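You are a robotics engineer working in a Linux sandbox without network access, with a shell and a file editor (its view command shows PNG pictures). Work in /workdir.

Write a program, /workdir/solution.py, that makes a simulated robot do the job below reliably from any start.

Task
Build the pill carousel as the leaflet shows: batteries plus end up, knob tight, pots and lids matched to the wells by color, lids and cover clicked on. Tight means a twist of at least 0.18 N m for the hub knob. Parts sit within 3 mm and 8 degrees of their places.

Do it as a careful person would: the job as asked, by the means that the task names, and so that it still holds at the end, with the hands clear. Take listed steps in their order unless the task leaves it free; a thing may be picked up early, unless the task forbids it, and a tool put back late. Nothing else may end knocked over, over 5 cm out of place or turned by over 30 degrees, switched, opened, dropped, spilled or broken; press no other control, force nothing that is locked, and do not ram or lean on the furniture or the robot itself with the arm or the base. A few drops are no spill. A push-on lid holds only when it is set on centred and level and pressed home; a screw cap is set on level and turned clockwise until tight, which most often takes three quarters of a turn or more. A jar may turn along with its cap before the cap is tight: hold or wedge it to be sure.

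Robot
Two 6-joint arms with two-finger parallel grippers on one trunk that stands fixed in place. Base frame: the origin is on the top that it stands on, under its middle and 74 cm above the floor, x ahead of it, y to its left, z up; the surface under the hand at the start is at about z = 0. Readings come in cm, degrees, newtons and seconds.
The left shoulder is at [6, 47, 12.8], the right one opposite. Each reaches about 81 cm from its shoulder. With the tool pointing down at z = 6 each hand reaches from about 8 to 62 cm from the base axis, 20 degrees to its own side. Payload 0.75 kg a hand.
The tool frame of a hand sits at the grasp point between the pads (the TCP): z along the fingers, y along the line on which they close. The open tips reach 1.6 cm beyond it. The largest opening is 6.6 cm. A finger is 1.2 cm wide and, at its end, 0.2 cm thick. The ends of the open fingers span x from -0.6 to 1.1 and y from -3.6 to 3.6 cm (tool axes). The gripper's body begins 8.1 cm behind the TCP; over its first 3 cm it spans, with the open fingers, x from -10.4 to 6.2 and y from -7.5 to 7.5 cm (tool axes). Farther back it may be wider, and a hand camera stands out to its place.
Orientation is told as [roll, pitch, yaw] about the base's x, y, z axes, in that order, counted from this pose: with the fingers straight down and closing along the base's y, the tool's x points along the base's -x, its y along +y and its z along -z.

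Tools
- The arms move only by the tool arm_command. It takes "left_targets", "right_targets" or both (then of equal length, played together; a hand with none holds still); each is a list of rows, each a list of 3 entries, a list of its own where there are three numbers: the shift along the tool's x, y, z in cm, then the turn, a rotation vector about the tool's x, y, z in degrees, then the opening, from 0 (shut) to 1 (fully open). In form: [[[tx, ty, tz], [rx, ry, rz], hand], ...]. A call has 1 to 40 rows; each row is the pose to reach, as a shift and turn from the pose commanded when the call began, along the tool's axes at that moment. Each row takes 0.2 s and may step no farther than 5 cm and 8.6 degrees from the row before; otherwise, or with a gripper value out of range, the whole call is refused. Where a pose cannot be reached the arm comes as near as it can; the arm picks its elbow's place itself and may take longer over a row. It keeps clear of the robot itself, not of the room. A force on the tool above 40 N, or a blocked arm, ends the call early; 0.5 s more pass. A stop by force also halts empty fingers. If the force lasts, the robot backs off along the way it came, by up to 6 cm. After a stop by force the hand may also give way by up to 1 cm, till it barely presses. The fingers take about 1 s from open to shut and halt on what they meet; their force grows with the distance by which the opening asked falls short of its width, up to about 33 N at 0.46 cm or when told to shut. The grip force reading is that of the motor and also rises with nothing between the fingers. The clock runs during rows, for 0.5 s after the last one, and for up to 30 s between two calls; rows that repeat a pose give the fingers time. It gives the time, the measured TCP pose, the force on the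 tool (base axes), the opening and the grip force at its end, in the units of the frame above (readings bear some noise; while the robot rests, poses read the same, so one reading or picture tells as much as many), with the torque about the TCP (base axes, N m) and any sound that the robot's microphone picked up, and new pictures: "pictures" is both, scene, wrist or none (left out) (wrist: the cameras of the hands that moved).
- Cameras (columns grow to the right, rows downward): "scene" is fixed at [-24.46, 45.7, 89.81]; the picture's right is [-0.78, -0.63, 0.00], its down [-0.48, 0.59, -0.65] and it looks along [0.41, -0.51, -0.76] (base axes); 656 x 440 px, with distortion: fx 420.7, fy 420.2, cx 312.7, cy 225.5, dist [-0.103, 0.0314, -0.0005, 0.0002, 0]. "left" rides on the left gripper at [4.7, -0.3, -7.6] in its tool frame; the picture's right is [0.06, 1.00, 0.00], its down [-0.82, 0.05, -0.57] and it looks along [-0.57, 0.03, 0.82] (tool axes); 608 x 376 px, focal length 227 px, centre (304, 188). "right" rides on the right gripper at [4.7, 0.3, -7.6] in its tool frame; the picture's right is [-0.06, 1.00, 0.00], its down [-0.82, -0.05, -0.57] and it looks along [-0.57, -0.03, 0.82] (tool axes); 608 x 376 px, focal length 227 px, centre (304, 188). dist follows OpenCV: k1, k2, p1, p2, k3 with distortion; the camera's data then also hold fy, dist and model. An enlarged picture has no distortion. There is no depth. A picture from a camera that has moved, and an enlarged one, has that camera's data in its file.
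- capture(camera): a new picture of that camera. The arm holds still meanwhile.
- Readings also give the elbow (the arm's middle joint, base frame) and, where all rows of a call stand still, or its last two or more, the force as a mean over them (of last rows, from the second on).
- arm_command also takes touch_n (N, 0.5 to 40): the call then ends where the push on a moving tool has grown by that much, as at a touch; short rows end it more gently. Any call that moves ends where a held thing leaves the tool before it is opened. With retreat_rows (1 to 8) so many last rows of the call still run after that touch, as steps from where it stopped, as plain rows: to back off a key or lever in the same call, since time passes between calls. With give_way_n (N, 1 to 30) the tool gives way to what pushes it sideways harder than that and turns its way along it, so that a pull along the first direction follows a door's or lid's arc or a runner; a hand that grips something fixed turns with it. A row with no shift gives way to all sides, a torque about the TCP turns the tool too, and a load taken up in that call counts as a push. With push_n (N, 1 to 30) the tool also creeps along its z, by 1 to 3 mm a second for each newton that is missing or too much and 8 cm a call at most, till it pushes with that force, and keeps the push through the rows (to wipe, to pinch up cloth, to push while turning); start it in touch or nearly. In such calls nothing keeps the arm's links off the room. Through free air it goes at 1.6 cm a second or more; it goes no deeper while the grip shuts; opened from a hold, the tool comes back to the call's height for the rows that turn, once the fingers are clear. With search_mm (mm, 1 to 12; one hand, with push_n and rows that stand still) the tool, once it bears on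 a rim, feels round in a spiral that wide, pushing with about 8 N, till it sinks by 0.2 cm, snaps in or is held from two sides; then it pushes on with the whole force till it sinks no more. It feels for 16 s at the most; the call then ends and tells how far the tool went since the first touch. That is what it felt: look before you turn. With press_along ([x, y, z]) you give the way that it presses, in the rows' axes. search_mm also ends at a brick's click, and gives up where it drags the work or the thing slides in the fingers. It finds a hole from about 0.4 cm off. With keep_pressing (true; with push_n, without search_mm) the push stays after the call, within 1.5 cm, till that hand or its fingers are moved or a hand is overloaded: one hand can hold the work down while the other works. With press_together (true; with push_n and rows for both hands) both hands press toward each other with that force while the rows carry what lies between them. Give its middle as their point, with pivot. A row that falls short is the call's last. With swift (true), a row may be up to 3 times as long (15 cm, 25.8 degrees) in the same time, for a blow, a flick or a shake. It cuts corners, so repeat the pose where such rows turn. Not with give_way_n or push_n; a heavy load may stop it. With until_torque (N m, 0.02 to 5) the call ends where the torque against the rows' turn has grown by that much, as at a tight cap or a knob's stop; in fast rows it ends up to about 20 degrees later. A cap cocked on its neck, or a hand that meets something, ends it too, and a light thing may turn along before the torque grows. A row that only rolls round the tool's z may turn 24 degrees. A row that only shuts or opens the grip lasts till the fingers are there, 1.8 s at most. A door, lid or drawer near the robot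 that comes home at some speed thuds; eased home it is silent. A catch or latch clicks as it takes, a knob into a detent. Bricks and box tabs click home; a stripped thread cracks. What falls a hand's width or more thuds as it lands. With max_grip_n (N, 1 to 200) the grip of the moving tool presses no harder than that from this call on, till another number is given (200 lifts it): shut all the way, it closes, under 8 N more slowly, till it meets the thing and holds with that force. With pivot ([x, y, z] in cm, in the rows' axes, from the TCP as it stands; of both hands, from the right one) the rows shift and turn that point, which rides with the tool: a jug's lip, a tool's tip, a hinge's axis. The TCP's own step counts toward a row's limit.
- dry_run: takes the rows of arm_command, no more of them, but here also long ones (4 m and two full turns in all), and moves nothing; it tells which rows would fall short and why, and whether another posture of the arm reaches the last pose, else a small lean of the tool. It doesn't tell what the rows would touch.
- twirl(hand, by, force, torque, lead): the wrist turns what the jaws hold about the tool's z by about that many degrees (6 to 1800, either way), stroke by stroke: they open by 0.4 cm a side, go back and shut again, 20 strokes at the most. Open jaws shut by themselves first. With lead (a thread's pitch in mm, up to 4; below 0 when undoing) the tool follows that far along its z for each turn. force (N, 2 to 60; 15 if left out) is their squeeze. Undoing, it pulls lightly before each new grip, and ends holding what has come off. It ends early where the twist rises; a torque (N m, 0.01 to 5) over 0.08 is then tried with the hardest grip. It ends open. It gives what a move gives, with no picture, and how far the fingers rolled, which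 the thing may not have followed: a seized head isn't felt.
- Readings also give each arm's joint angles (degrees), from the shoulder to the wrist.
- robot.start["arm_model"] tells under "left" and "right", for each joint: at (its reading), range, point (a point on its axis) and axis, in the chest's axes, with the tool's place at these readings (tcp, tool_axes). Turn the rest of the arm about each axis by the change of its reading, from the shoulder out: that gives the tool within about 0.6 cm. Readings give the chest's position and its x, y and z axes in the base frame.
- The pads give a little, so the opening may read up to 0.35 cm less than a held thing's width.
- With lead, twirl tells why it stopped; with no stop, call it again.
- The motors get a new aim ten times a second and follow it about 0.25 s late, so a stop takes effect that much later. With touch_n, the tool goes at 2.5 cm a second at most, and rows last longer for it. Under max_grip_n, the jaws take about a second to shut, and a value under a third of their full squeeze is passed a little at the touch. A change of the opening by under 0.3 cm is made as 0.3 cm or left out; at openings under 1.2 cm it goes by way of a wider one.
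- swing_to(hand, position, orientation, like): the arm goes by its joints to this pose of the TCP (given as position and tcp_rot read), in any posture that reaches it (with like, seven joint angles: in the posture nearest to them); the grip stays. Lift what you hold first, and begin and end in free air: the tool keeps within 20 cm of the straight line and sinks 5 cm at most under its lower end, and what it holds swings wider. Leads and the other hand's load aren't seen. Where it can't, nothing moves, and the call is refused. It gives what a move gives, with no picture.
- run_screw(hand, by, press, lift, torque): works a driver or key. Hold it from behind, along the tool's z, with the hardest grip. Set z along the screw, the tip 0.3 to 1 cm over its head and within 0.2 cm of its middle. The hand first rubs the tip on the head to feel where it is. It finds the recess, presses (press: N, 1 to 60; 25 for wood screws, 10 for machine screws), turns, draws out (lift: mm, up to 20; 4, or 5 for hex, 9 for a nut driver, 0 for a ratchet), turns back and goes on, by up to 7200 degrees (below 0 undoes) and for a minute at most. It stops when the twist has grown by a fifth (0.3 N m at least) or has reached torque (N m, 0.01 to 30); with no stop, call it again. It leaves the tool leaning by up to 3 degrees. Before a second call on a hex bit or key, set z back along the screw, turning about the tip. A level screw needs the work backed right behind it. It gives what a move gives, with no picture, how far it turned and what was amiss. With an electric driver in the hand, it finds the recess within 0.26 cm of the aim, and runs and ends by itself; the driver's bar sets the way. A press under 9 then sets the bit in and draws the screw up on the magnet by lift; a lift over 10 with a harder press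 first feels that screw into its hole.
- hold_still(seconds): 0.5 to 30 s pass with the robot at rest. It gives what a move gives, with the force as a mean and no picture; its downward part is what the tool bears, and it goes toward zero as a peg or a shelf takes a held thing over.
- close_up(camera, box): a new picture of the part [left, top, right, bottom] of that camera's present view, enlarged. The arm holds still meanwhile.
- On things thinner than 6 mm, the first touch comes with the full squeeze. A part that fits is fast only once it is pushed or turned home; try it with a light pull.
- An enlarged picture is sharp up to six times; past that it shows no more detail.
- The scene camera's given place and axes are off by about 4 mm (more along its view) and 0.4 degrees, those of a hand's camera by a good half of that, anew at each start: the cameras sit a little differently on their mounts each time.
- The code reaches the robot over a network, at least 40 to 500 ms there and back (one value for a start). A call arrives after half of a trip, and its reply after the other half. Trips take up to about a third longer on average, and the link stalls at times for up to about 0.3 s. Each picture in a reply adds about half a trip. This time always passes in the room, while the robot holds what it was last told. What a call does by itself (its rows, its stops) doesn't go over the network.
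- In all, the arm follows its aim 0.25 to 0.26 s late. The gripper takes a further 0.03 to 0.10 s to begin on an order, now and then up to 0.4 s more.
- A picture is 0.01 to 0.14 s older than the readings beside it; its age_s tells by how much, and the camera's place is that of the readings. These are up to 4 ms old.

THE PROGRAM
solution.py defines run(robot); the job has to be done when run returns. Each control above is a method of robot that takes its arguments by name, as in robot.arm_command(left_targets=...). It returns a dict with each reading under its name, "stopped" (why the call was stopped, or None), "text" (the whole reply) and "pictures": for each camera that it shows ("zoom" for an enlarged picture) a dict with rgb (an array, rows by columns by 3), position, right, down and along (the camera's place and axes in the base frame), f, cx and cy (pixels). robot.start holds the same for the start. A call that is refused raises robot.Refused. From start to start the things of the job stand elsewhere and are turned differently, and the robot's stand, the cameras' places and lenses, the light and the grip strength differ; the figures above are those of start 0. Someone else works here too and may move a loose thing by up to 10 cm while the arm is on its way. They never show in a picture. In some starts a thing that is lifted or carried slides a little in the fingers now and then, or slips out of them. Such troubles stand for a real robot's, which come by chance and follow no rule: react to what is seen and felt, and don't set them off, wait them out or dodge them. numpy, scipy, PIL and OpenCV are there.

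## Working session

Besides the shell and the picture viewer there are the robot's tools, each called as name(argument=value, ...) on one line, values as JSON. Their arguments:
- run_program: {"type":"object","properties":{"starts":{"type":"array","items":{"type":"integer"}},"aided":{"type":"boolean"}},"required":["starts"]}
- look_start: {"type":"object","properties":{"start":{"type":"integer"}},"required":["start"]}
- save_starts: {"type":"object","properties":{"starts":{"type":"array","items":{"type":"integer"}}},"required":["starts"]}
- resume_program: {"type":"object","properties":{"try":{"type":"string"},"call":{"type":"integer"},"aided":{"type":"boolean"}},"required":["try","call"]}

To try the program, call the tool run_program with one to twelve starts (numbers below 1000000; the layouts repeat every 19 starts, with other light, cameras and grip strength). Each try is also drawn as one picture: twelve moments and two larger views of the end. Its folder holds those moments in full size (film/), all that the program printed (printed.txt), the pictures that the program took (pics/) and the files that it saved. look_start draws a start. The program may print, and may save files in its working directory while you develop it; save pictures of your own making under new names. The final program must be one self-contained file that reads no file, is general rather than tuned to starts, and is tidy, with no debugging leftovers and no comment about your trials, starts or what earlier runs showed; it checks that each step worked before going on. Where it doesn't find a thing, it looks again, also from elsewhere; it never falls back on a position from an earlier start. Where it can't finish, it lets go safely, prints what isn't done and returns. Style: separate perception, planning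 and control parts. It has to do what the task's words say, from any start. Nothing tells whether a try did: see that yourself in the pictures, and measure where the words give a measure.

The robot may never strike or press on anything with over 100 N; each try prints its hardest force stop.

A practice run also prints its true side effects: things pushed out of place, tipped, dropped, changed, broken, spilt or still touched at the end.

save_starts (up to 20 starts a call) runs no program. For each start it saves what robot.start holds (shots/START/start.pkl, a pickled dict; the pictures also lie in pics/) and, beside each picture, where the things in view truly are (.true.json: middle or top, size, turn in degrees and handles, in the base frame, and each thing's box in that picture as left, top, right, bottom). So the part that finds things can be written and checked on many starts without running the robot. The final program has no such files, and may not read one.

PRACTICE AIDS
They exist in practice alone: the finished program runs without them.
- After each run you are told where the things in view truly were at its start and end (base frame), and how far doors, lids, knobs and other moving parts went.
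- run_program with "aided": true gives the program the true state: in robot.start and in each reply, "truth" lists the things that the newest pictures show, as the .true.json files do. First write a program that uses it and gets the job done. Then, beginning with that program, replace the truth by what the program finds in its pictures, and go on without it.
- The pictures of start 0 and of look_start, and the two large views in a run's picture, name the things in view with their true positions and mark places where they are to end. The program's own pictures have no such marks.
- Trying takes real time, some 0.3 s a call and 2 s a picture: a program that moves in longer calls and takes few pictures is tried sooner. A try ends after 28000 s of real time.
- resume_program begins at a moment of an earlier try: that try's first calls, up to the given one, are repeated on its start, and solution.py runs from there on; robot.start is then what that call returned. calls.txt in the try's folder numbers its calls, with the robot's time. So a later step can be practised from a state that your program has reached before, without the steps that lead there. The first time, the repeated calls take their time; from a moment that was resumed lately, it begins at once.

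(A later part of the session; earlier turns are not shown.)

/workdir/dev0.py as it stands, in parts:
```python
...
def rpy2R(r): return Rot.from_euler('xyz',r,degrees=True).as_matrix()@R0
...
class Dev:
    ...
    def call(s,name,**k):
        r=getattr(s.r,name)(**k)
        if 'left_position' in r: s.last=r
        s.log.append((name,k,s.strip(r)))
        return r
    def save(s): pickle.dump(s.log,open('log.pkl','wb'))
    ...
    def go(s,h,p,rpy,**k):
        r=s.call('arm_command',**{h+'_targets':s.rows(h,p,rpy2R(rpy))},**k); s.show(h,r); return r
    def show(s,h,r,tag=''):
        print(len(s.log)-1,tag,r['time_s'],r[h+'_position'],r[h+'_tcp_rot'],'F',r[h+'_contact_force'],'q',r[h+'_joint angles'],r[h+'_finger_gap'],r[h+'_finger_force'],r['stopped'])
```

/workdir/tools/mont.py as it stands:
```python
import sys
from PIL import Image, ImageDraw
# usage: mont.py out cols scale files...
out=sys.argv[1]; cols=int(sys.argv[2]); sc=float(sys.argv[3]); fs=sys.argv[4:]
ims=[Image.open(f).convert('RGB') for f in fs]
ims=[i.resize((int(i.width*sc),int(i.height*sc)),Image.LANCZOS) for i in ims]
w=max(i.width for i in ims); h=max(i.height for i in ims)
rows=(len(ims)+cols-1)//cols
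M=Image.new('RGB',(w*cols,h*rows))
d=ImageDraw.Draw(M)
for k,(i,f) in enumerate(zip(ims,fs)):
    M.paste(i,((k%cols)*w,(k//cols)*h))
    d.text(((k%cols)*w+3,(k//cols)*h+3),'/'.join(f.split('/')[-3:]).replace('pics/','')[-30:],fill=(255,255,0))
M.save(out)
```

```bash
cd /workdir; ls runs; cat runs/*start13/printed.txt | cut -c1-200; ls runs/*start13 runs/*start13/pics
```

```text
002_start0
003_start13
6  3.6 [30.17, 25.14, 18.24] [0.7, -0.3, -40.1] F [0.3, -0.2, 5.2] q [42.6, -5.7, 0.0, 105.4, -0.8, 80.2, 2.6] 6.61 0.2 None
time_s: 3.6
left_position: [30.17, 25.14, 18.24]
left_tcp_rot: [0.7, -0.3, -40.1]
left_contact_force: [0.3, -0.2, 5.2]
left_ft_torque: [0.07, 0.08, -0.05]
left_finger_gap: 6.61
left_finger_force: 0.2
left_joint angles: [42.6, -5.7, 0.0, 105.4, -0.8, 80.2, 2.6]
left_elbow: [8.2, 44.99, 43.19]
right_position: [31.24, -37.75, 28.57]
right_tcp_rot: [-0.4, 0.8, 0.0]
right_contact_force: [2.3, 1.0, 1.8]
right_ft_torque: [0.0, 0.06, -0.02]
right_finger_gap: 6.61
right_finger_force: 0.1
right_joint angles: [20.3, -15.6, 0.0, 95.6, -0.1, 101.0, 20.2]
right_elbow: [3.81, -47.82, 43.29]
left joints allow a turn about the tool's z of: [170.0, -170.0]
chest position: [-0.01, -0.01, 12.8]
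chest axes: [[1.0, 0.0, 0.0], [0.0, 1.0, 0.0], [0.0, 0.0, 1.0]]
7  4.7 [30.06, 25.09, 17.95] [0.4, -0.2, -40.0] F [1.3, -0.3, 3.3] q [42.6, -5.7, 0.0, 105.9, -0.4, 79.7, 2.6] 6.61 0.1 None
8  5.8 [29.86, 25.05, 17.75] [0.0, 0.6, -39.9] F [-3.2, 4.7, -1.2] q [42.6, -5.3, 0.0, 105.9, 0.0, 80.1, 2.6] 6.61 0.0 None
9 [0.1, 0, 0] 6.6 [29.85, 25.05, 17.75] [0.0, 0.6, -39.9] F [-1.7, 2.3, 0.3] q [42.6, -5.3, 0.0, 105.9, 0.0, 80.2, 2.6] 6.61 0.1 None
10 [0.1, 0, 0] 7.5 [29.85, 25.05, 17.75] [0.0, 0.7, -39.9] F [1.4, -1.5, 0.4] q [42.6, -5.3, 0.0, 105.9, 0.1, 80.2, 2.6] 6.61 0.1 None
11 [0.1, 0, 0] 8.3 [29.82, 25.08, 17.71] [0.0, 0.7, -39.9] F [4.2, -3.3, 2.5] q [42.6, -5.3, 0.0, 106.0, 0.1, 80.1, 2.6] 6.61 0.0 None
12 [0.1, 0, 0] 9.2 [29.72, 25.16, 17.58] [0.0, 1.0, -39.9] F [5.3, -4.6, 2.1] q [42.6, -5.3, 0.0, 106.2, 0.1, 80.1, 2.6] 6.61 0.1 None
13 [0.1, 0, 0] 10.1 [29.64, 25.25, 17.46] [0.0, 1.2, -39.9] F [6.1, -6.6, 1.6] q [42.6, -5.4, 0.0, 106.5, 0.1, 80.1, 2.6] 6.61 0.1 None
14 [0.1, 0, 0] 10.9 [29.62, 25.26, 17.44] [0.0, 1.2, -39.9] F [7.3, -6.0, 1.5] q [42.6, -5.4, 0.0, 106.6, 0.1, 80.1, 2.6] 6.61 0.1 None
15 [-0.1, 0, 0] 11.7 [29.62, 25.26, 17.44] [0.0, 1.2, -39.9] F [4.9, -3.9, 1.3] q [42.6, -5.4, 0.0, 106.6, 0.1, 80.0, 2.6] 6.61 0.1 None
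16 [-0.1, 0, 0] 12.6 [29.62, 25.26, 17.44] [0.0, 1.2, -39.9] F [2.9, -2.1, 0.4] q [42.6, -5.4, 0.0, 106.6, 0.1, 80.0, 2.6] 6.61 0.2 None
17 [-0.1, 0, 0] 13.4 [29.62, 25.25, 17.44] [0.0, 1.2, -40.0] F [-0.3, 1.7, -0.9] q [42.6, -5.4, 0.0, 106.6, 0.1, 80.0, 2.6] 6.61 0.1 None
18 [-0.1, 0, 0] 14.3 [29.62, 25.25, 17.45] [0.0, 1.1, -40.0] F [-3.4, 3.5, -2.0] q [42.6, -5.4, 0.0, 106.6, 0.1, 80.0, 2.6] 6.61 0.1 None
19 [-0.1, 0, 0] 15.1 [29.67, 25.17, 17.57] [0.0, 1.0, -40.0] F [-5.0, 6.0, -3.7] q [42.6, -5.4, 0.0, 106.4, 0.1, 80.1, 2.6] 6.61 0.0 None
20 [-0.1, 0, 0] 16.0 [29.69, 25.15, 17.52] [0.0, 1.1, -40.0] F [-5.9, 5.3, -2.8] q [42.6, -5.3, 0.0, 106.3, 0.1, 80.1, 2.6] 6.61 0.0 None
21 [-0.1, 0, 0] 16.8 [29.78, 25.09, 17.57] [0.0, 1.0, -40.0] F [-4.7, 4.6, -3.4] q [42.6, -5.2, 0.0, 106.1, 0.1, 80.1, 2.6] 6.61 0.0 None
22 [-0.1, 0, 0] 17.7 [29.84, 25.05, 17.54] [0.0, 1.0, -40.0] F [-5.7, 5.6, -2.5] q [42.6, -5.0, 0.0, 105.9, 0.1, 80.2, 2.6] 6.61 0.1 None
23 [-0.1, 0, 0] 18.5 [29.98, 24.89, 17.63] [0.0, 0.9, -40.0] F [-5.4, 5.6, -3.6] q [42.6, -4.7, 0.0, 105.4, 0.1, 80.3, 2.6] 6.61 0.1 None
24 [-0.1, 0, 0] 19.4 [29.99, 24.88, 17.64] [0.0, 0.9, -40.0] F [-5.7, 5.5, -3.6] q [42.6, -4.7, 0.0, 105.4, 0.1, 80.3, 2.6] 6.61 0.0 None
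25 [0.1, 0, 0] 20.2 [30.0, 24.87, 17.65] [0.0, 0.9, -40.0] F [-5.2, 4.6, -3.1] q [42.6, -4.7, 0.0, 105.3, 0.1, 80.3, 2.6] 6.61 0.0 None
26 [0.1, 0, 0] 21.1 [30.0, 24.85, 17.66] [0.0, 0.9, -40.0] F [-0.1, 1.6, -1.1] q [42.6, -4.7, 0.0, 105.3, 0.1, 80.3, 2.6] 6.61 0.0 None
27 [0.1, 0, 0] 21.9 [30.0, 24.85, 17.66] [0.0, 0.9, -40.0] F [2.6, -0.8, 0.6] q [42.6, -4.7, 0.0, 105.3, 0.1, 80.3, 2.6] 6.61 0.2 None
28 [0.1, 0, 0] 22.8 [29.99, 24.85, 17.66] [0.0, 0.9, -40.0] F [4.6, -4.8, 2.1] q [42.6, -4.7, 0.0, 105.3, 0.1, 80.3, 2.6] 6.61 0.1 None
29 [0, 0.1, 0] 23.6 [29.97, 24.87, 17.59] [0.0, 0.9, -40.0] F [4.5, -4.2, 2.2] q [42.6, -4.7, 0.0, 105.5, 0.1, 80.2, 2.6] 6.61 0.1 None
30 [0, 0.1, 0] 24.4 [29.97, 24.88, 17.59] [0.0, 0.9, -40.0] F [2.2, -3.1, 0.5] q [42.6, -4.7, 0.0, 105.5, 0.1, 80.2, 2.6] 6.61 0.0 None
31 [0, 0.1, 0] 25.3 [29.98, 24.91, 17.58] [0.0, 0.9, -40.0] F [1.8, -4.1, 0.3] q [42.6, -4.7, 0.0, 105.5, 0.1, 80.2, 2.5] 6.61 0.1 None
32 [0, 0.1, 0] 26.1 [30.08, 25.02, 17.58] [-0.1, 1.0, -40.0] F [4.8, -6.0, 3.3] q [42.4, -4.7, 0.0, 105.5, 0.1, 80.2, 2.3] 6.61 0.1 None
33 [0, 0.1, 0] 27.0 [30.11, 25.07, 17.58] [-0.1, 1.0, -40.0] F [2.5, -4.1, 1.7] q [42.3, -4.7, 0.0, 105.6, 0.1, 80.2, 2.2] 6.61 0.1 None
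34 [0, 0.1, 0] 27.8 [30.18, 25.17, 17.57] [-0.1, 1.0, -40.0] F [2.1, -3.7, 1.4] q [42.0, -4.7, 0.0, 105.6, 0.1, 80.2, 1.9] 6.61 0.2 None
35 [0, -0.1, 0] 28.7 [30.18, 25.17, 17.57] [-0.1, 1.0, -40.0] F [3.3, -3.6, 1.8] q [42.0, -4.7, 0.0, 105.6, 0.1, 80.2, 1.9] 6.61 0.1 None
36 [0, -0.1, 0] 29.5 [30.17, 25.18, 17.57] [-0.1, 1.0, -40.0] F [3.1, -2.8, 0.9] q [42.0, -4.7, 0.0, 105.6, 0.1, 80.2, 1.9] 6.61 0.0 None
37 [0, -0.1, 0] 30.4 [30.17, 25.18, 17.56] [-0.1, 1.0, -40.0] F [3.2, -3.3, 1.7] q [42.0, -4.7, 0.0, 105.6, 0.1, 80.2, 1.9] 6.61 0.0 None
38 [0, -0.1, 0] 31.2 [30.16, 25.18, 17.56] [-0.1, 1.0, -40.0] F [4.0, -0.9, -0.5] q [42.0, -4.7, 0.0, 105.6, 0.1, 80.2, 1.9] 6.61 0.1 None
39 [0, -0.1, 0] 32.1 [30.11, 25.12, 17.58] [-0.1, 1.0, -40.0] F [2.6, -1.3, -0.3] q [42.2, -4.7, 0.0, 105.6, 0.1, 80.2, 2.0] 6.61 0.0 None
40 [0, -0.1, 0] 33.0 [30.04, 25.05, 17.55] [-0.1, 1.0, -40.0] F [4.8, -2.3, 0.6] q [42.3, -4.8, 0.0, 105.6, 0.1, 80.2, 2.3] 6.61 0.1 None
41 [0, -0.1, 0] 33.8 [29.96, 24.93, 17.58] [-0.1, 1.0, -40.1] F [4.0, -1.8, 1.6] q [42.6, -4.8, 0.0, 105.6, 0.1, 80.2, 2.5] 6.61 0.0 None
42 [0, -0.1, 0] 34.6 [29.88, 24.87, 17.55] [-0.1, 1.0, -40.0] F [4.5, -2.2, 1.6] q [42.8, -4.8, 0.0, 105.6, 0.1, 80.2, 2.7] 6.61 0.2 None
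43 [0, -0.1, 0] 35.5 [29.79, 24.79, 17.54] [-0.1, 1.0, -40.0] F [3.4, -0.9, 0.2] q [42.9, -4.8, 0.0, 105.7, 0.1, 80.2, 2.9] 6.61 0.1 None
44 [0, -0.1, 0] 36.4 [29.7, 24.72, 17.55] [0.0, 1.0, -40.0] F [3.1, -1.9, -1.2] q [43.2, -4.8, 0.0, 105.7, 0.1, 80.2, 3.1] 6.61 0.0 None
45 [0, 0.1, 0] 37.2 [29.7, 24.72, 17.55] [0.0, 1.0, -40.0] F [3.3, -2.3, -0.4] q [43.2, -4.8, 0.0, 105.7, 0.1, 80.2, 3.1] 6.61 0.1 None
46 [0, 0.1, 0] 38.1 [29.69, 24.72, 17.55] [-0.1, 1.0, -40.0] F [2.6, -2.1, 0.1] q [43.2, -4.8, 0.0, 105.7, 0.1, 80.2, 3.1] 6.61 0.1 None
47 [0, 0.1, 0] 38.9 [29.69, 24.73, 17.55] [-0.1, 1.0, -40.0] F [1.9, -4.6, 0.8] q [43.2, -4.8, 0.0, 105.7, 0.1, 80.2, 3.1] 6.61 0.1 None
48 [0, 0.1, 0] 39.8 [29.72, 24.76, 17.55] [-0.1, 1.0, -40.0] F [2.4, -3.9, 1.1] q [43.1, -4.8, 0.0, 105.7, 0.1, 80.1, 3.1] 6.61 0.1 None
49 [0, 0, 0.1] 40.6 [29.72, 24.77, 17.54] [-0.1, 1.0, -40.0] F [2.4, -4.8, 1.2] q [43.1, -4.8, 0.0, 105.7, 0.1, 80.1, 3.1] 6.61 0.0 None
50 [0, 0, 0.1] 41.5 [29.83, 24.68, 17.55] [-0.1, 0.6, -39.9] F [1.3, -3.0, 2.4] q [43.1, -4.8, 0.0, 105.7, 0.1, 79.8, 3.1] 6.61 0.0 None
51 [0, 0, 0.1] 42.3 [29.82, 24.71, 17.4] [-0.1, 0.7, -40.0] F [2.2, -4.7, 2.7] q [43.0, -4.8, 0.0, 106.0, 0.1, 79.5, 3.0] 6.61 0.0 None
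52 [0, 0, 0.1] 43.2 [29.83, 24.7, 17.39] [-0.1, 0.6, -40.0] F [2.1, -2.3, 3.3] q [43.0, -4.8, 0.0, 106.0, 0.1, 79.5, 3.0] 6.61 0.1 None
53 [0, 0, 0.1] 44.0 [29.85, 24.72, 17.33] [-0.1, 0.6, -40.0] F [1.5, -2.4, 3.4] q [43.0, -4.8, 0.0, 106.1, 0.1, 79.3, 3.0] 6.61 0.1 None
54 [0, 0, 0.1] 44.9 [29.86, 24.71, 17.3] [-0.1, 0.5, -40.0] F [2.4, -3.1, 3.5] q [43.0, -4.8, 0.0, 106.2, 0.1, 79.2, 3.0] 6.61 0.1 None
55 [0, 0, -0.1] 45.8 [29.83, 24.74, 17.27] [-0.1, 0.6, -40.0] F [2.7, -4.4, 2.7] q [43.0, -4.8, 0.0, 106.3, 0.1, 79.2, 3.0] 6.61 0.0 None
56 [0, 0, -0.1] 46.6 [29.81, 24.75, 17.26] [-0.1, 0.6, -39.9] F [2.1, -3.0, 1.1] q [43.0, -4.8, 0.0, 106.3, 0.1, 79.2, 3.0] 6.61 0.0 None
57 [0, 0, -0.1] 47.5 [29.73, 24.84, 17.26] [-0.1, 1.0, -39.9] F [-1.0, -0.2, -1.5] q [43.0, -4.8, 0.0, 106.3, 0.1, 79.6, 3.0] 6.61 0.1 None
58 [0, 0, -0.1] 48.3 [29.69, 24.88, 17.27] [-0.1, 1.2, -39.9] F [-1.4, -0.2, -3.1] q [43.0, -4.8, 0.0, 106.3, 0.1, 79.7, 3.0] 6.61 0.0 None
59 [0, 0, -0.1] 49.2 [29.62, 24.94, 17.28] [0.0, 1.4, -39.9] F [-2.6, 1.6, -3.4] q [43.0, -4.8, 0.0, 106.3, 0.1, 80.0, 3.0] 6.61 0.1 None
60 [0, 0, -0.1] 50.0 [29.63, 24.94, 17.3] [0.0, 1.3, -39.9] F [-2.0, 0.7, -3.7] q [43.0, -4.8, 0.0, 106.2, 0.1, 80.0, 3.0] 6.61 0.1 None
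61 [0, 0, -0.1] 50.9 [29.65, 24.93, 17.41] [0.0, 1.4, -39.9] F [-2.8, 3.1, -4.7] q [43.0, -4.8, 0.0, 106.0, 0.1, 80.2, 2.9] 6.61 0.0 None
62 [0, 0, -0.1] 51.7 [29.6, 24.98, 17.43] [0.0, 1.6, -39.9] F [-1.6, 0.8, -4.9] q [43.0, -4.8, 0.0, 106.0, 0.1, 80.5, 3.0] 6.61 0.1 None
63 [0, 0, -0.1] 52.6 [29.6, 24.98, 17.55] [0.0, 1.6, -39.9] F [-2.0, 1.4, -4.5] q [43.0, -4.8, 0.0, 105.8, 0.1, 80.7, 2.9] 6.61 0.1 None
64 [0, 0, -0.1] 53.4 [29.62, 24.96, 17.6] [0.0, 1.5, -39.9] F [-1.8, 1.3, -4.1] q [43.0, -4.9, 0.0, 105.7, 0.1, 80.8, 2.9] 6.61 0.0 None
65 [0, 0, 0.1] 54.3 [29.65, 24.92, 17.61] [0.0, 1.5, -39.9] F [-1.7, 0.9, -3.8] q [42.9, -4.9, 0.0, 105.6, 0.1, 80.8, 2.9] 6.61 0.0 None
66 [0, 0, 0.1] 55.1 [29.67, 24.9, 17.62] [-0.1, 1.4, -39.9] F [0.9, -1.8, -0.1] q [42.9, -4.9, 0.0, 105.6, 0.1, 80.7, 2.9] 6.61 0.0 None
67 [0, 0, 0.1] 56.0 [29.72, 24.89, 17.61] [-0.1, 1.2, -39.9] F [0.7, -2.1, 0.5] q [42.9, -4.9, 0.0, 105.6, 0.1, 80.5, 2.9] 6.61 0.1 None
68 [0, 0, 0.1] 56.9 [29.82, 24.8, 17.65] [-0.1, 0.9, -39.9] F [2.7, -2.9, 2.3] q [42.9, -4.9, 0.0, 105.6, 0.1, 80.1, 2.9] 6.61 0.1 None
time_s: 59.5
left_position: [29.81, 24.81, 17.63]
left_tcp_rot: [-0.1, 0.8, -39.9]
left_contact_force: [2.3, -2.4, 1.7]
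left_mean force: [2.32, -2.53, 1.78]
left_ft_torque: [0.08, 0.05, 0.05]
left_finger_gap: 6.61
left_finger_force: 0.2
left_joint angles: [42.9, -4.9, 0.0, 105.7, 0.1, 80.1, 2.9]
left_elbow: [8.5, 44.7, 43.2]
right_position: [31.23, -37.75, 28.58]
right_tcp_rot: [-0.4, 0.6, 0.0]
right_contact_force: [0.9, 0.9, 0.1]
right_mean force: [0.33, 0.09, -0.42]
right_ft_torque: [0.05, -0.04, -0.01]
right_finger_gap: 6.61
right_finger_force: 0.1
right_joint angles: [20.3, -15.8, 0.0, 95.7, -0.1, 100.8, 20.2]
right_elbow: [3.7, -47.8, 43.28]
chest position: [-0.01, -0.01, 12.8]
chest axes: [[1.0, 0.0, 0.0], [0.0, 1.0, 0.0], [0.0, 0.0, 1.0]]
left hand would fall short: row 1 (row 1: the arm is stretched; short by 17.7 cm and 0.0 degrees; no clear posture reaches the last pose from here)
runs/003_start13:
calls.txt
film
film.png
log.pkl
pics
printed.txt
solution.py

runs/003_start13/pics:
000_left.json
000_left.png
000_right.json
000_right.png
000_scene.json
000_scene.png
001_zoom.json
001_zoom.png
002_zoom.json
002_zoom.png
003_zoom.json
003_zoom.png
004_zoom.json
004_zoom.png
005_zoom.json
005_zoom.png
006_left.json
006_left.png
```

```bash
cd /workdir; python3 tools/mont.py view/a.png 2 1.4 runs/003_start13/pics/00[1-5]_zoom.png runs/003_start13/pics/006_left.png
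```

```text
(no output)
```

View /workdir/view/a.png

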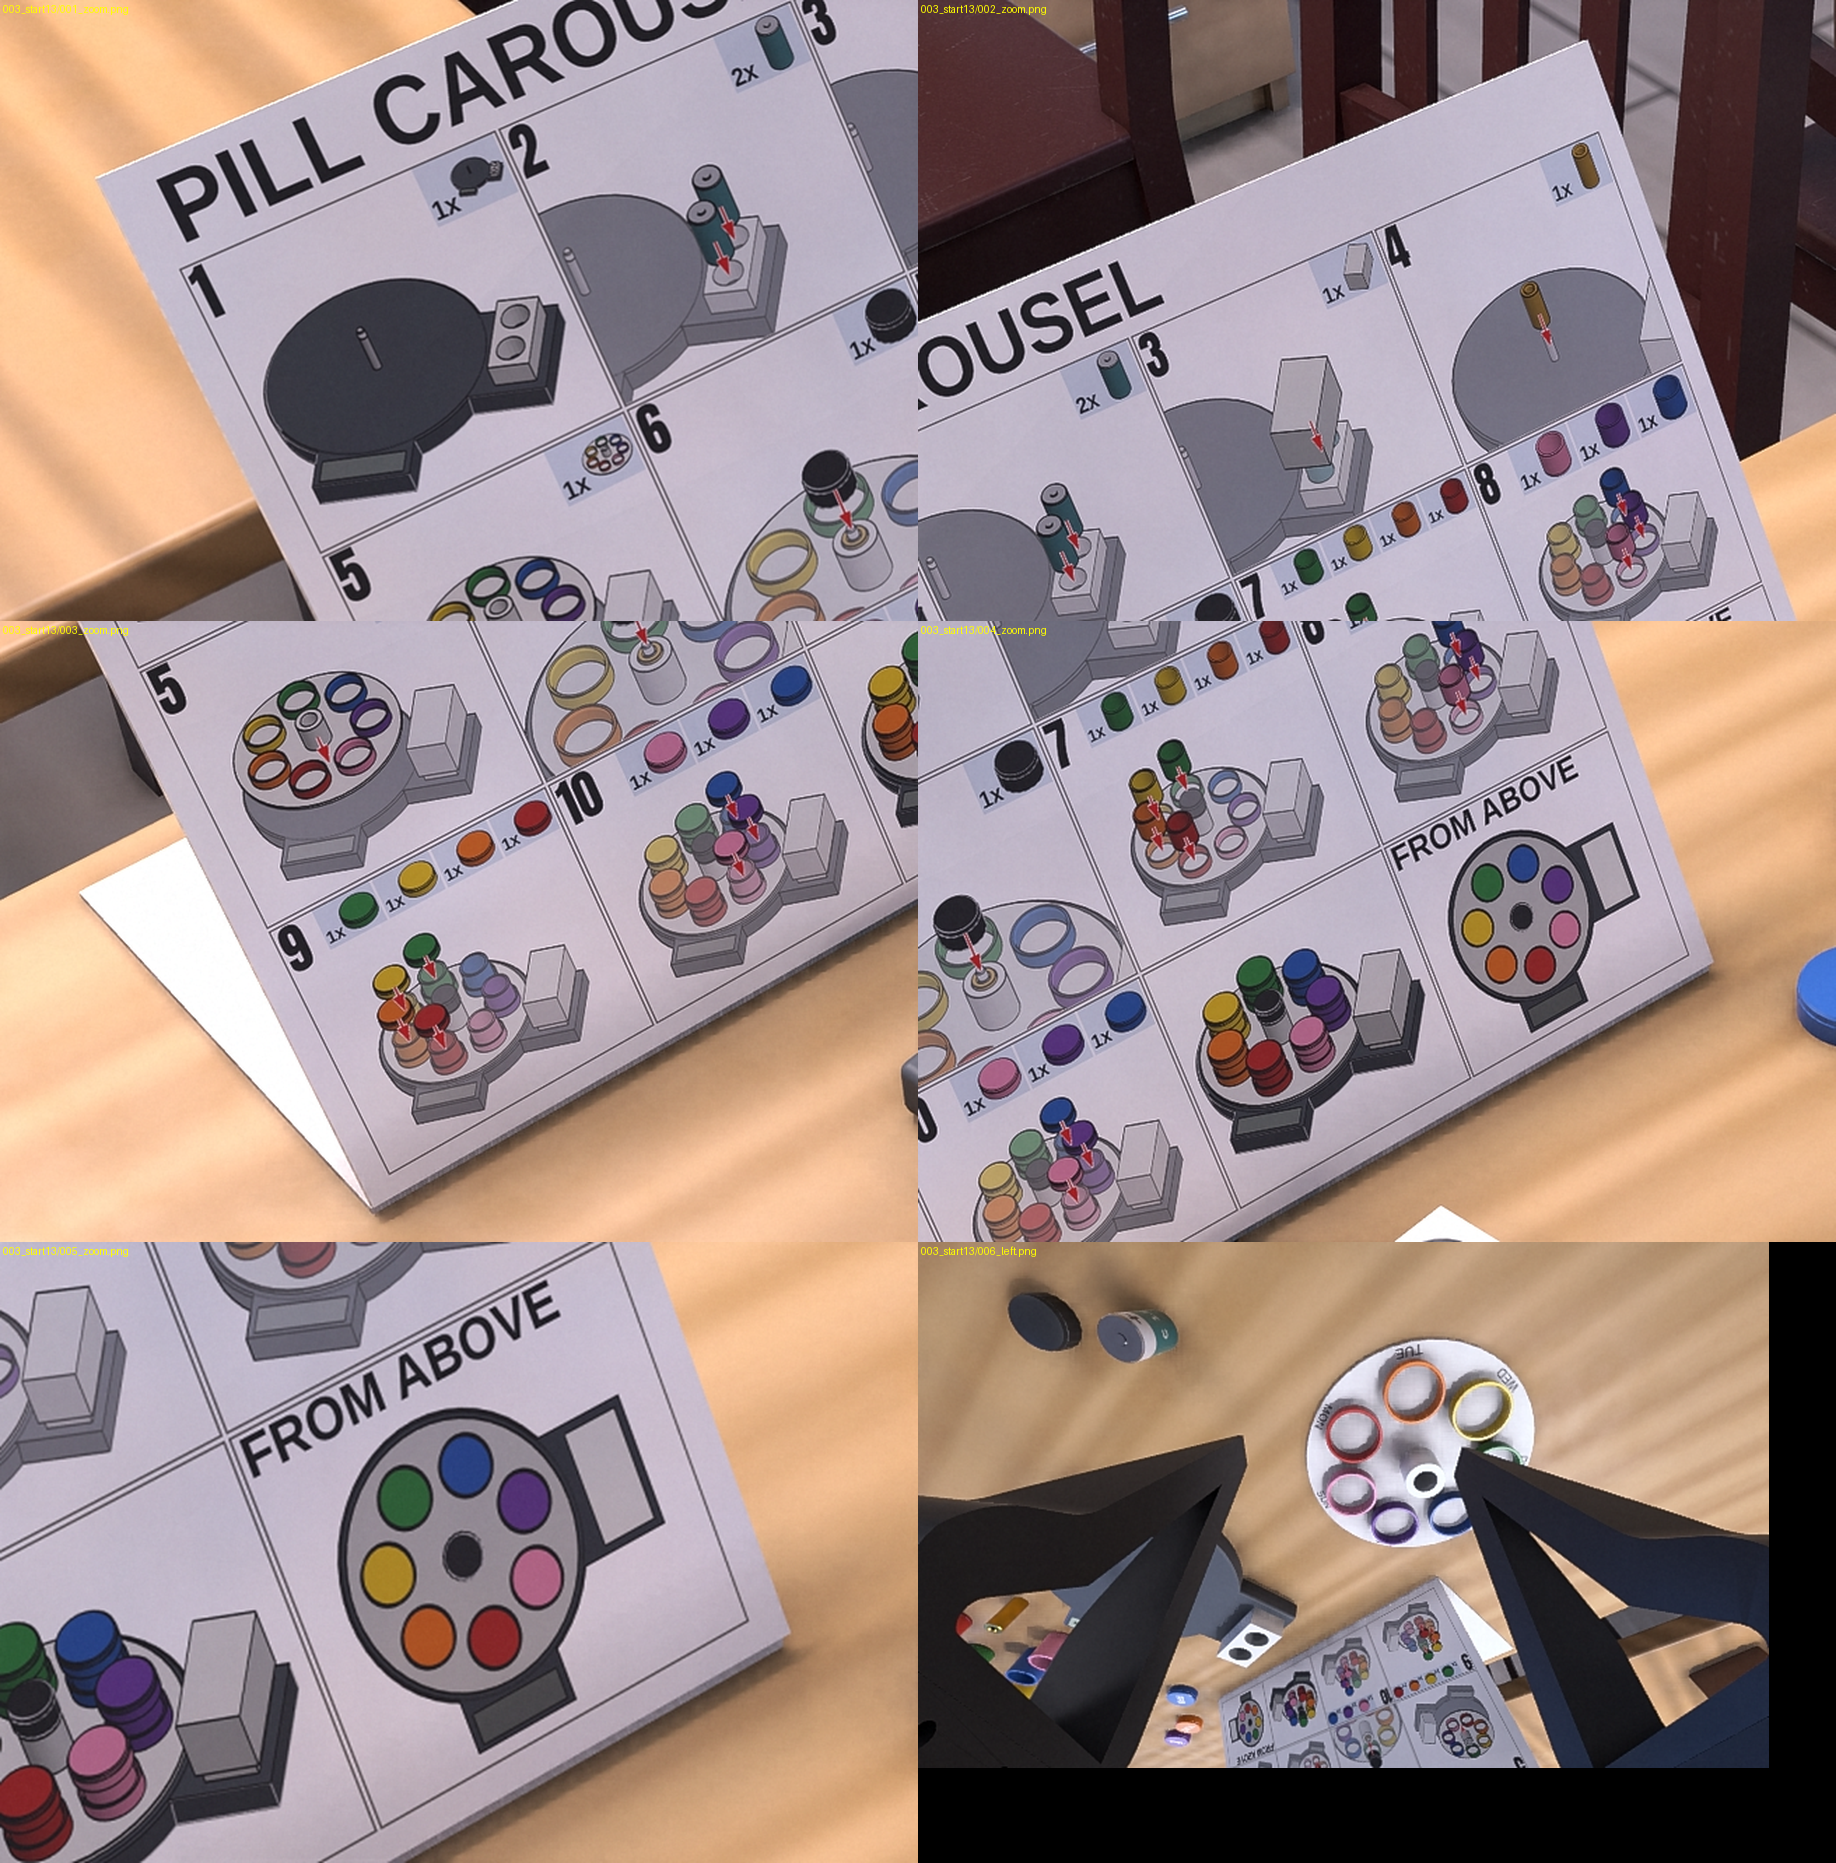

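```bash
cd /workdir
cat > tools/px.py <<'EOF'
import numpy as np, json, cv2
def cam(j):
    return np.array(j['position']), np.array([j['right'],j['down'],j['along']]).T
def back(j,uv,z):
    p,R=cam(j); K=np.array([[j['f'],0,j['cx']],[0,j.get('fy',j['f']),j['cy']],[0,0,1]])
    n=cv2.undistortPoints(np.array(uv,float).reshape(-1,1,2),K,np.array(j.get('dist',[0,0,0,0,0]),float)).reshape(-1,2)
    d=np.c_[n,np.ones(len(n))]@R.T
    return p+d*((z-p[2])/d[:,2])[:,None]
EOF
python3 - <<'EOF'
import sys; sys.path.insert(0,'tools')
from px import *
j=json.load(open('shots/14/pics/000_scene.json'))
print(back(j,[[186,390],[268,329]],np.array([5,2])))
print('leaflet14',back(j,[[201,256],[304,182],[163,226]],0), 'mast',back(j,[[430,280]],0))
j=json.load(open('shots/13/pics/000_scene.json'))
print(back(j,[[307,337]],2))
print('leaflet13',back(j,[[177,239],[314,162],[135,191]],0), 'mast',back(j,[[406,360]],0))
EOF
cat dev0.py > solution.py; cat >> solution.py <<'EOF'
def run(robot):
    D=Dev(robot); rng=np.random.default_rng(1)
    import io,contextlib
    out=open('out.txt','w')
    with contextlib.redirect_stdout(out):
        def view(h,T,hh,yaw,lean,roll=0,zoom=None):
            R=rpy2R([roll,-lean,yaw]); d=R@np.array([-0.3,0,0.95]); cam=np.array(T)-d*hh; p=cam-R@np.array([4.7,0,-7.6])
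            D.go(h,p,[roll,-lean,yaw],pictures='wrist' if zoom is None else 'none')
            if zoom is not None:
                D.go(h,p,[roll,-lean,yaw]); D.call('close_up',camera=h,box=[304-304/zoom,max(0,112-188/zoom),304+304/zoom,max(0,112-188/zoom)+376/zoom])
        D.go('right',[30,-45,25],[0,0,0])
        W=[40.8,33.4,0]
        for yaw,lean,roll,hh in [(-20,0,0,24),(-20,0,0,32),(-20,0,0,22),(-20,15,0,24),(-20,30,0,26),(-20,-15,0,26),(-20,0,15,26),(-20,0,-15,26),(20,0,0,24),(60,0,0,24),(100,0,0,24),(130,0,0,24),(60,0,0,24),(-20,0,0,24),(-60,0,0,24),(-100,0,0,24),(-140,0,0,24),(-170,0,0,24),(-100,0,0,24),(-20,0,0,24)]:
            view('left',W,hh,yaw,lean,roll)
        view('left',W,18,-20,0,0,1.6)
        view('left',[45,58.6,3],20,10,0,0,3)
        view('left',[45,58.6,3],24,10,25,0,4)
        view('left',[23.5,62,3],24,40,0,0,2)
        view('left',[23.5,62,3],24,-20,15,0,2)
        view('left',[17.1,26.7,2],20,-60,0,0,4)
        view('left',[17.1,26.7,2],22,-60,20,0,4)
        view('left',[24.5,33.5,1],18,-40,10,0,3)
        B=[31,5.8,2]
        for yaw,lean,roll,hh in [(-60,0,0,26),(-60,20,0,26),(-20,0,0,26),(-100,0,0,26)]:
            view('left',B,hh,yaw,lean,roll)
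        view('left',[31.3,8.8,4],20,-60,20,0,3)
        D.go('left',[30,45,25],[0,0,0])
        for yaw,lean,roll,hh in [(60,15,0,26),(60,30,0,26),(60,0,0,32),(100,10,0,26),(20,10,0,26)]:
            view('right',[30,2,2],hh,yaw,lean,roll)
        view('right',[31.3,-5,4],18,60,0,0,2.5)
        view('right',[31.3,-5,4],20,20,25,0,2.5)
        T=[t for t in robot.start['truth'] if t['name']=='pill pot'][2]['centre']
        view('right',T,19,20,0,0,3.5)
        view('right',T,20,20,25,0,3.5)
        T=[t for t in robot.start['truth'] if t['name']=='pill pot lid'][0]['centre']
        view('right',T,17,20,0,0,3.5)
        view('right',T,20,20,30,0,3.5)
        D.go('right',[30,-30,20],[0,0,0])
        for g in [1,.7,.4,0]:
            r=D.call('arm_command',right_targets=[[[0,0,0],[0,0,0],g]]*3,pictures='wrist'); D.show('right',r)
    D.save()
EOF
```

```text
[[26.95283423 59.13409558  5.        ]
 [23.66223677 35.32226052  2.        ]]
leaflet14 [[ 53.86867097  26.04297492   0.        ]
 [ 48.6661421  -14.60229465   0.        ]
 [ 70.64603488  23.78576078   0.        ]] mast [[-0.58891109 -1.50307827  0.        ]]
[[14.07837085 12.51531219  2.        ]]
leaflet13 [[ 5.41852132e+01  1.76192397e+01  0.00000000e+00]
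 [ 5.39241439e+01 -2.40244809e+01  0.00000000e+00]
 [ 7.52709479e+01  1.72931064e+01  1.42108547e-14]] mast [[-1.32809489  0.81359793  0.        ]]
```

```bash
cd /workdir; sed -i 's/\[23.5,62,3\]/[27,59.1,3]/g; s/\[24.5,33.5,1\]/[23.7,35.3,1]/' solution.py
```

```text
(no output)
```

run_program(starts=[14], aided=true)

```text
start 14: the program ran to its end; ended at 159 s after 81 calls; force stops 0; side effects: none; picture: runs/004_start14/film.png
truly, at the start (base frame, cm): carousel base middle [29.9, 5.8, 3.5], turned -90.0 degrees; battery middle [22.2, 50.5, 2.5], turned -150.0 degrees; battery middle [45.0, 58.6, 2.5], turned -163.0 degrees; pill pot middle [10.2, -4.4, 1.7], turned 109.0 degrees; pill pot middle [23.6, -38.1, 1.7], turned 170.0 degrees; pill pot middle [26.2, -31.2, 1.7], turned -91.0 degrees; pill pot middle [6.7, -18.6, 1.7], turned -30.0 degrees; pill pot middle [28.3, -20.4, 1.7], turned -65.0 degrees; pill pot middle [15.1, -20.4, 1.7], turned -161.0 degrees; pill pot middle [21.3, -12.6, 1.7], turned 166.0 degrees; brass bushing middle [17.1, 26.7, 1.9], turned -146.0 degrees; day wheel middle [40.8, 33.4, 1.8], turned -78.0 degrees; pill pot lid middle [42.1, -37.2, 0.6], turned 169.0 degrees; pill pot lid middle [54.6, -21.4, 0.6], turned -94.0 degrees; pill pot lid middle [37.3, -13.7, 0.6], turned -115.0 degrees; pill pot lid middle [33.4, -31.9, 0.6], turned -85.0 degrees
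truly, at the end (base frame, cm): carousel base middle [29.9, 5.8, 3.5], turned -90.0 degrees; battery middle [22.2, 50.5, 2.5], turned -150.0 degrees; battery middle [45.0, 58.6, 2.5], turned -163.0 degrees; pill pot middle [10.2, -4.4, 1.7], turned 109.0 degrees; pill pot middle [23.6, -38.1, 1.7], turned 170.0 degrees; pill pot middle [26.2, -31.2, 1.7], turned -91.0 degrees; pill pot middle [6.7, -18.6, 1.7], turned -30.0 degrees; pill pot middle [28.3, -20.4, 1.7], turned -65.0 degrees; pill pot middle [15.1, -20.4, 1.7], turned -161.0 degrees; pill pot middle [21.3, -12.6, 1.7], turned 166.0 degrees; day wheel middle [40.8, 33.4, 1.8], turned -78.0 degrees; pill pot lid middle [42.1, -37.2, 0.6], turned 169.0 degrees; pill pot lid middle [54.6, -21.4, 0.6], turned -94.0 degrees; pill pot lid middle [37.3, -13.7, 0.6], turned -115.0 degrees; pill pot lid middle [33.4, -31.9, 0.6], turned -85.0 degrees; pill pot lid middle [46.5, -18.9, 0.6], turned -100.0 degrees
```

```bash
cd /workdir; R=$(ls -d runs/*start14); ls $R/pics/*.png | xargs -n1 basename | tr '\n' ' '; python3 tools/mont.py view/a.png 3 1 $R/pics/*zoom.png
```

```text
000_left.png 000_right.png 000_scene.png 002_left.png 003_left.png 005_left.png 006_left.png 007_left.png 009_left.png 010_left.png 011_left.png 013_left.png 014_left.png 016_left.png 017_left.png 018_left.png 020_left.png 021_left.png 023_left.png 024_left.png 026_left.png 027_left.png 029_left.png 033_zoom.png 037_zoom.png 040_zoom.png 044_zoom.png 048_zoom.png 052_zoom.png 055_zoom.png 059_zoom.png 060_left.png 061_left.png 063_left.png 064_left.png 068_zoom.png 071_right.png 072_right.png 073_right.png 075_right.png 076_right.png 080_zoom.png 084_zoom.png 087_zoom.png 091_zoom.png 094_zoom.png 098_zoom.png 100_right.png 101_right.png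 103_right.png 104_right.png 
```

View /workdir/view/a.png

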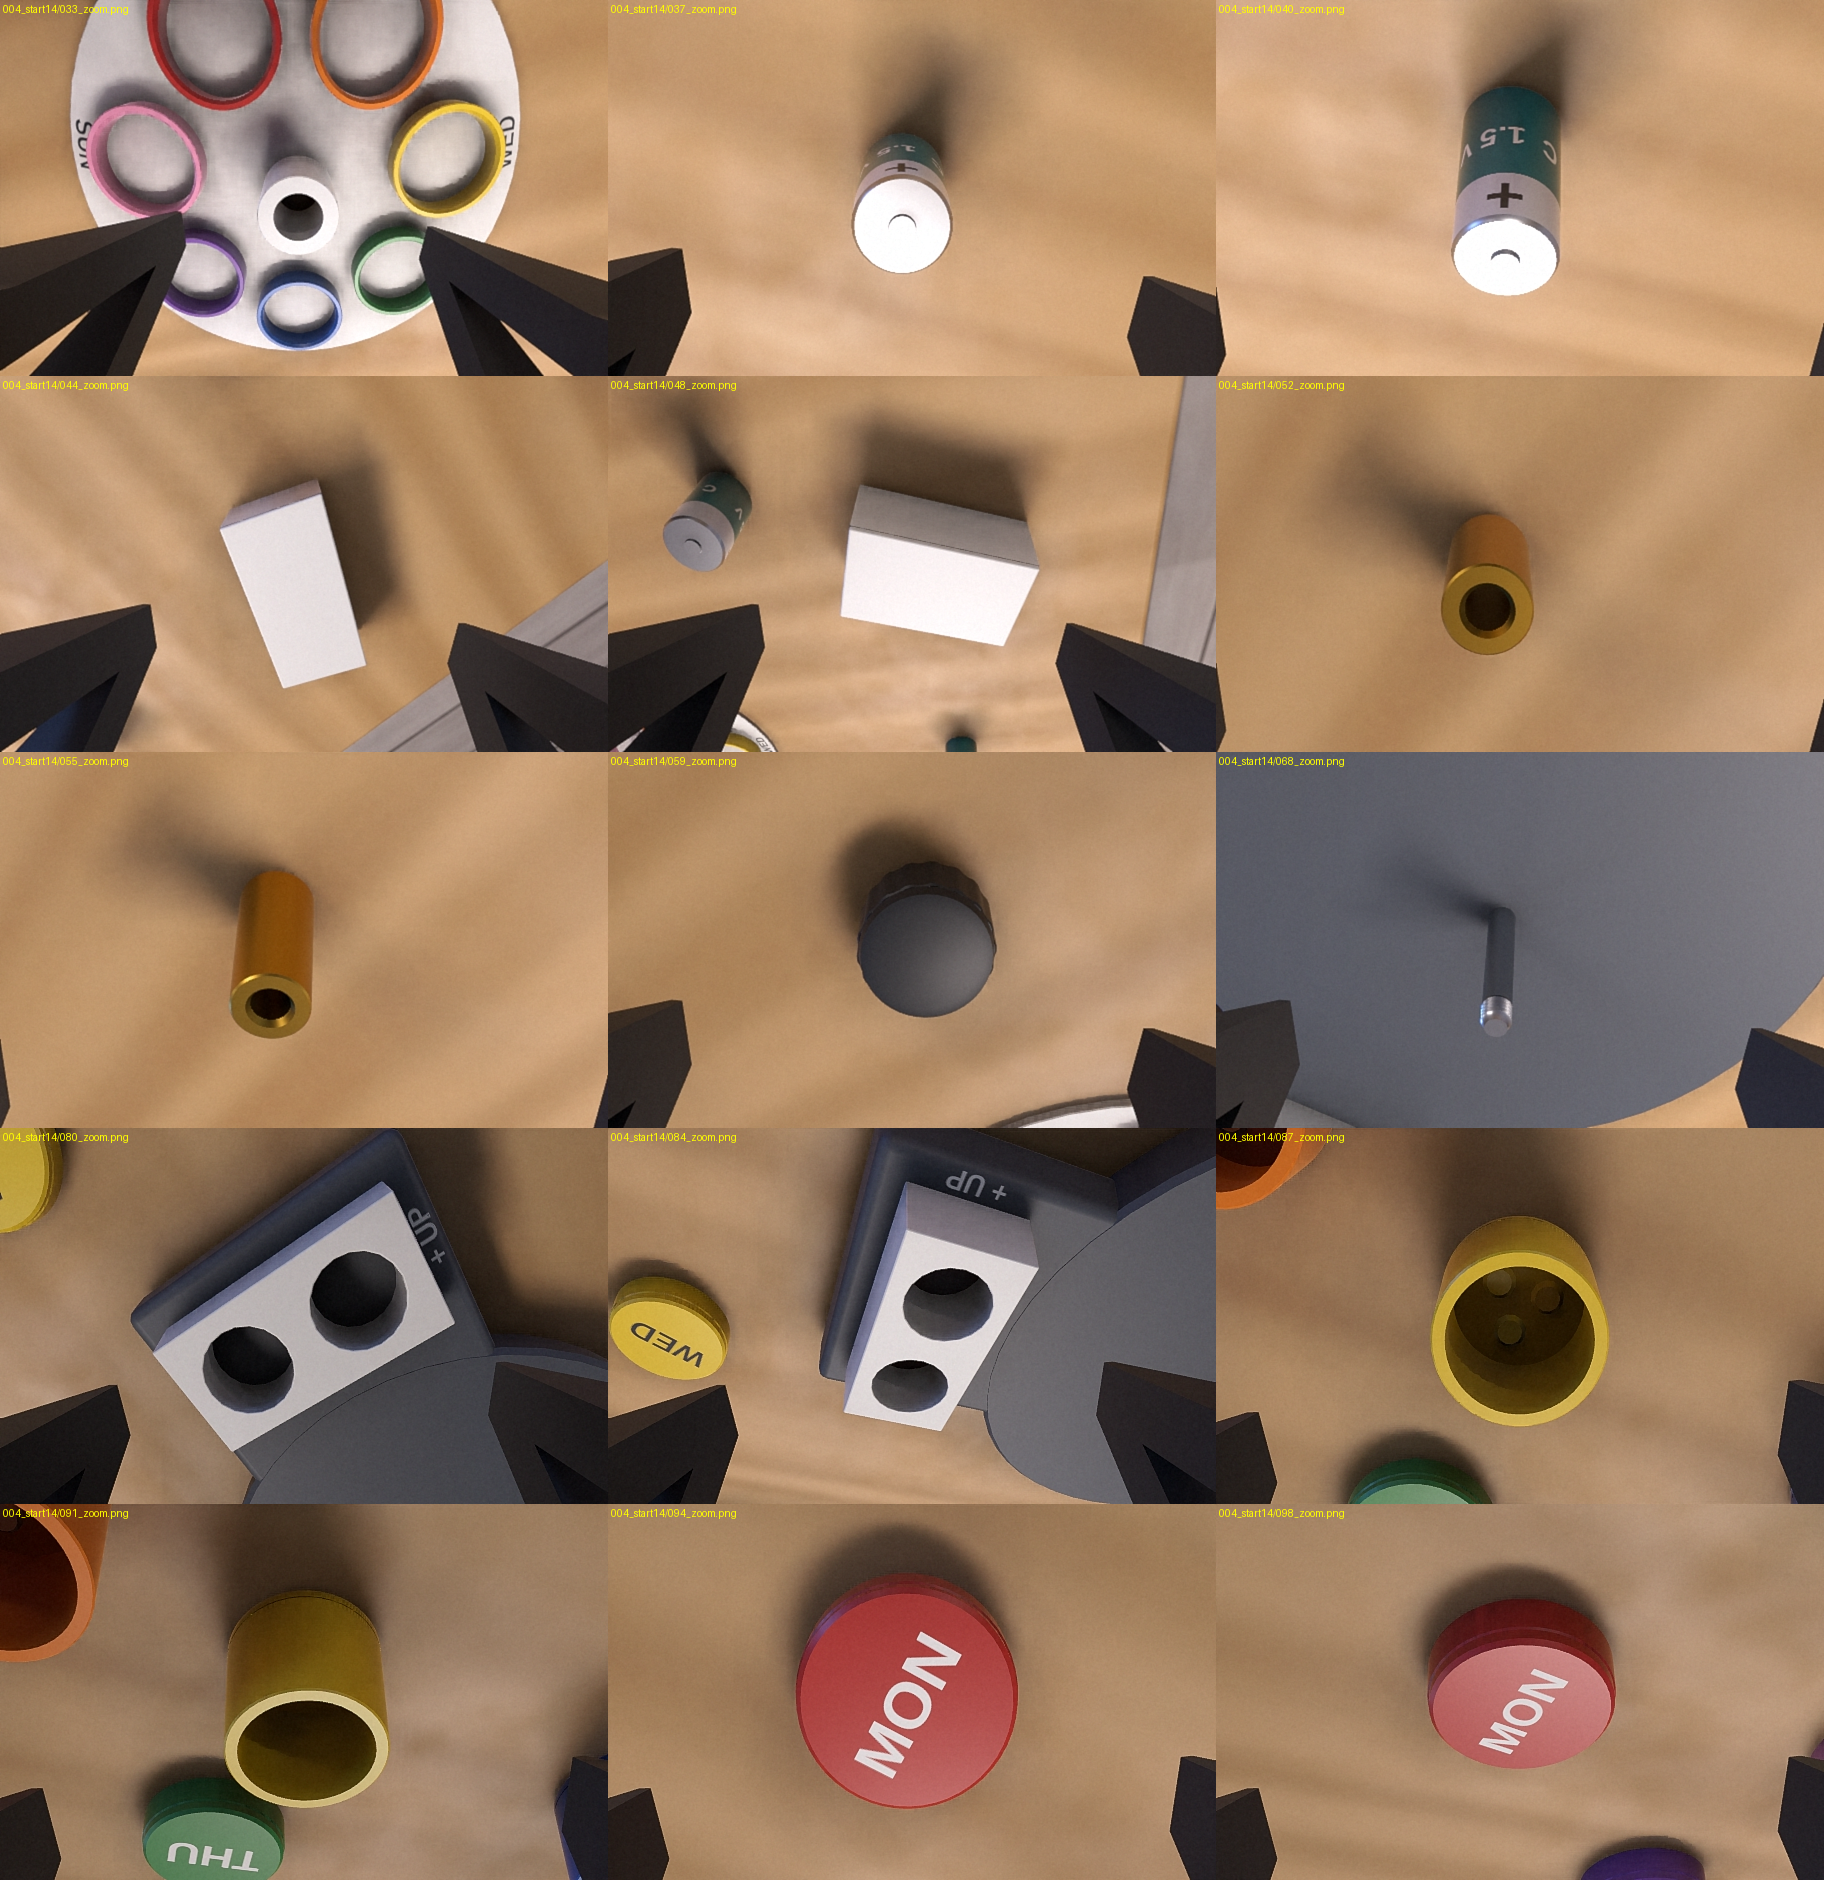

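```bash
cd /workdir; python3 - <<'EOF'
import sys; sys.path.insert(0,'tools')
from px import *
np.set_printoptions(precision=2,suppress=True)
j=json.load(open('runs/002_start0/pics/004_zoom.json'))
def Z(pts,z,ox=0,oy=577,c=(24.3,.3),yaw=-89):
    P=back(j,(np.array(pts,float)-[ox,oy])/1.3,z); a=np.radians(yaw); R=np.array([[np.cos(a),-np.sin(a)],[np.sin(a),np.cos(a)]])
    return (P[:,:2]-c)@R
print('pin bot',Z([[380,888]],2),'top',Z([[373,832]],7))
for z in [4,4.5,5]: print('holder top',z,Z([[514,640],[633,707],[587,752],[468,684],[520,678],[578,712]],z).tolist())
print('holder bot',Z([[633,732],[588,779],[469,709]],2))
print('disc',Z([[172,900],[380,731],[585,880],[380,1062]],2))
print('tab',Z([[470,1047],[536,1090],[645,968],[588,925]],2))
print('plat',Z([[423,735],[468,692],[656,735],[571,820]],2))
print('display',Z([[503,1054],[530,1076],[589,1012],[562,993]],2))
j=json.load(open('runs/002_start0/pics/005_zoom.json'))
k=dict(ox=852,oy=577,c=(32.5,27.1),yaw=-80)
P=Z([[1343,892],[1221,963],[1100,931],[1077,821],[1163,724],[1291,705],[1371,777]],1.6,**k); print(P,np.linalg.norm(P-P.mean(0),axis=1),P.mean(0))
print(Z([[1212,803],[1175,803],[1250,803]],3.6,**k))
print(Z([[1166,963],[1276,963]],1.6,**k))
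print(Z([[1542,1065],[1630,1065]],2,**k))
EOF
python3 tools/mont.py view/a.png 2 1.5 runs/004_start14/pics/10[0134]_right.png runs/004_start14/pics/060_left.png runs/004_start14/pics/072_right.png
```

```text
pin bot [[-2.41  1.67]] top [[-2.62  1.36]]
holder top 4 [[13.31732438081989, 5.978151047184066], [13.46263568428543, -1.9929618085549392], [9.580650102903322, -2.0143745099832566], [9.38794472709564, 5.859112099786661], [11.401940348137543, 3.968573714540611], [11.424672489645953, 0.05672949338232705]]
holder top 4.5 [[12.97027048804049, 5.663861422369033], [13.114735087721701, -2.260805140072351], [9.255369163613697, -2.2820930734000453], [9.06378664863696, 5.545516094289868], [11.066047066200007, 3.665993548603574], [11.088646751459097, -0.2230570341608224]]
holder top 5 [[12.623216595261084, 5.349571797553992], [12.766834491157963, -2.528648471589763], [8.930088224324077, -2.549811636816834], [8.739628570178288, 5.231920088793075], [10.730153784262464, 3.3634133826665438], [10.752621013272242, -0.5028435617039718]]
holder bot [[13.46 -2.  ]
 [ 9.48 -2.13]
 [ 9.35  5.9 ]]
disc [[-9.31  9.32]
 [ 5.28  8.61]
 [ 4.27 -6.09]
 [-9.95 -5.14]]
tab [[ -6.72  -7.93]
 [ -6.62 -11.87]
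 [  1.91 -11.7 ]
 [  2.21  -7.93]]
plat [[ 6.47  6.63]
 [10.25  6.74]
 [14.04 -3.09]
 [ 6.82 -3.14]]
display [[ -6.06  -9.41]
 [ -6.21 -11.17]
 [ -1.74 -11.13]
 [ -1.69  -9.44]]
[[ 0.44 -6.77]
 [-4.55 -4.44]
 [-5.86  0.91]
 [-2.42  5.39]
 [ 3.1   5.48]
 [ 6.62  1.16]
 [ 5.42 -4.29]] [6.4  6.4  6.38 6.4  6.44 6.41 6.38] [ 0.39 -0.37]
[[ 0.4  -0.32]
 [-0.35  1.05]
 [ 1.18 -1.72]]
[[-5.64 -2.47]
 [-3.45 -6.42]]
[[ -1.89 -18.75]
 [ -0.2  -21.8 ]]
```

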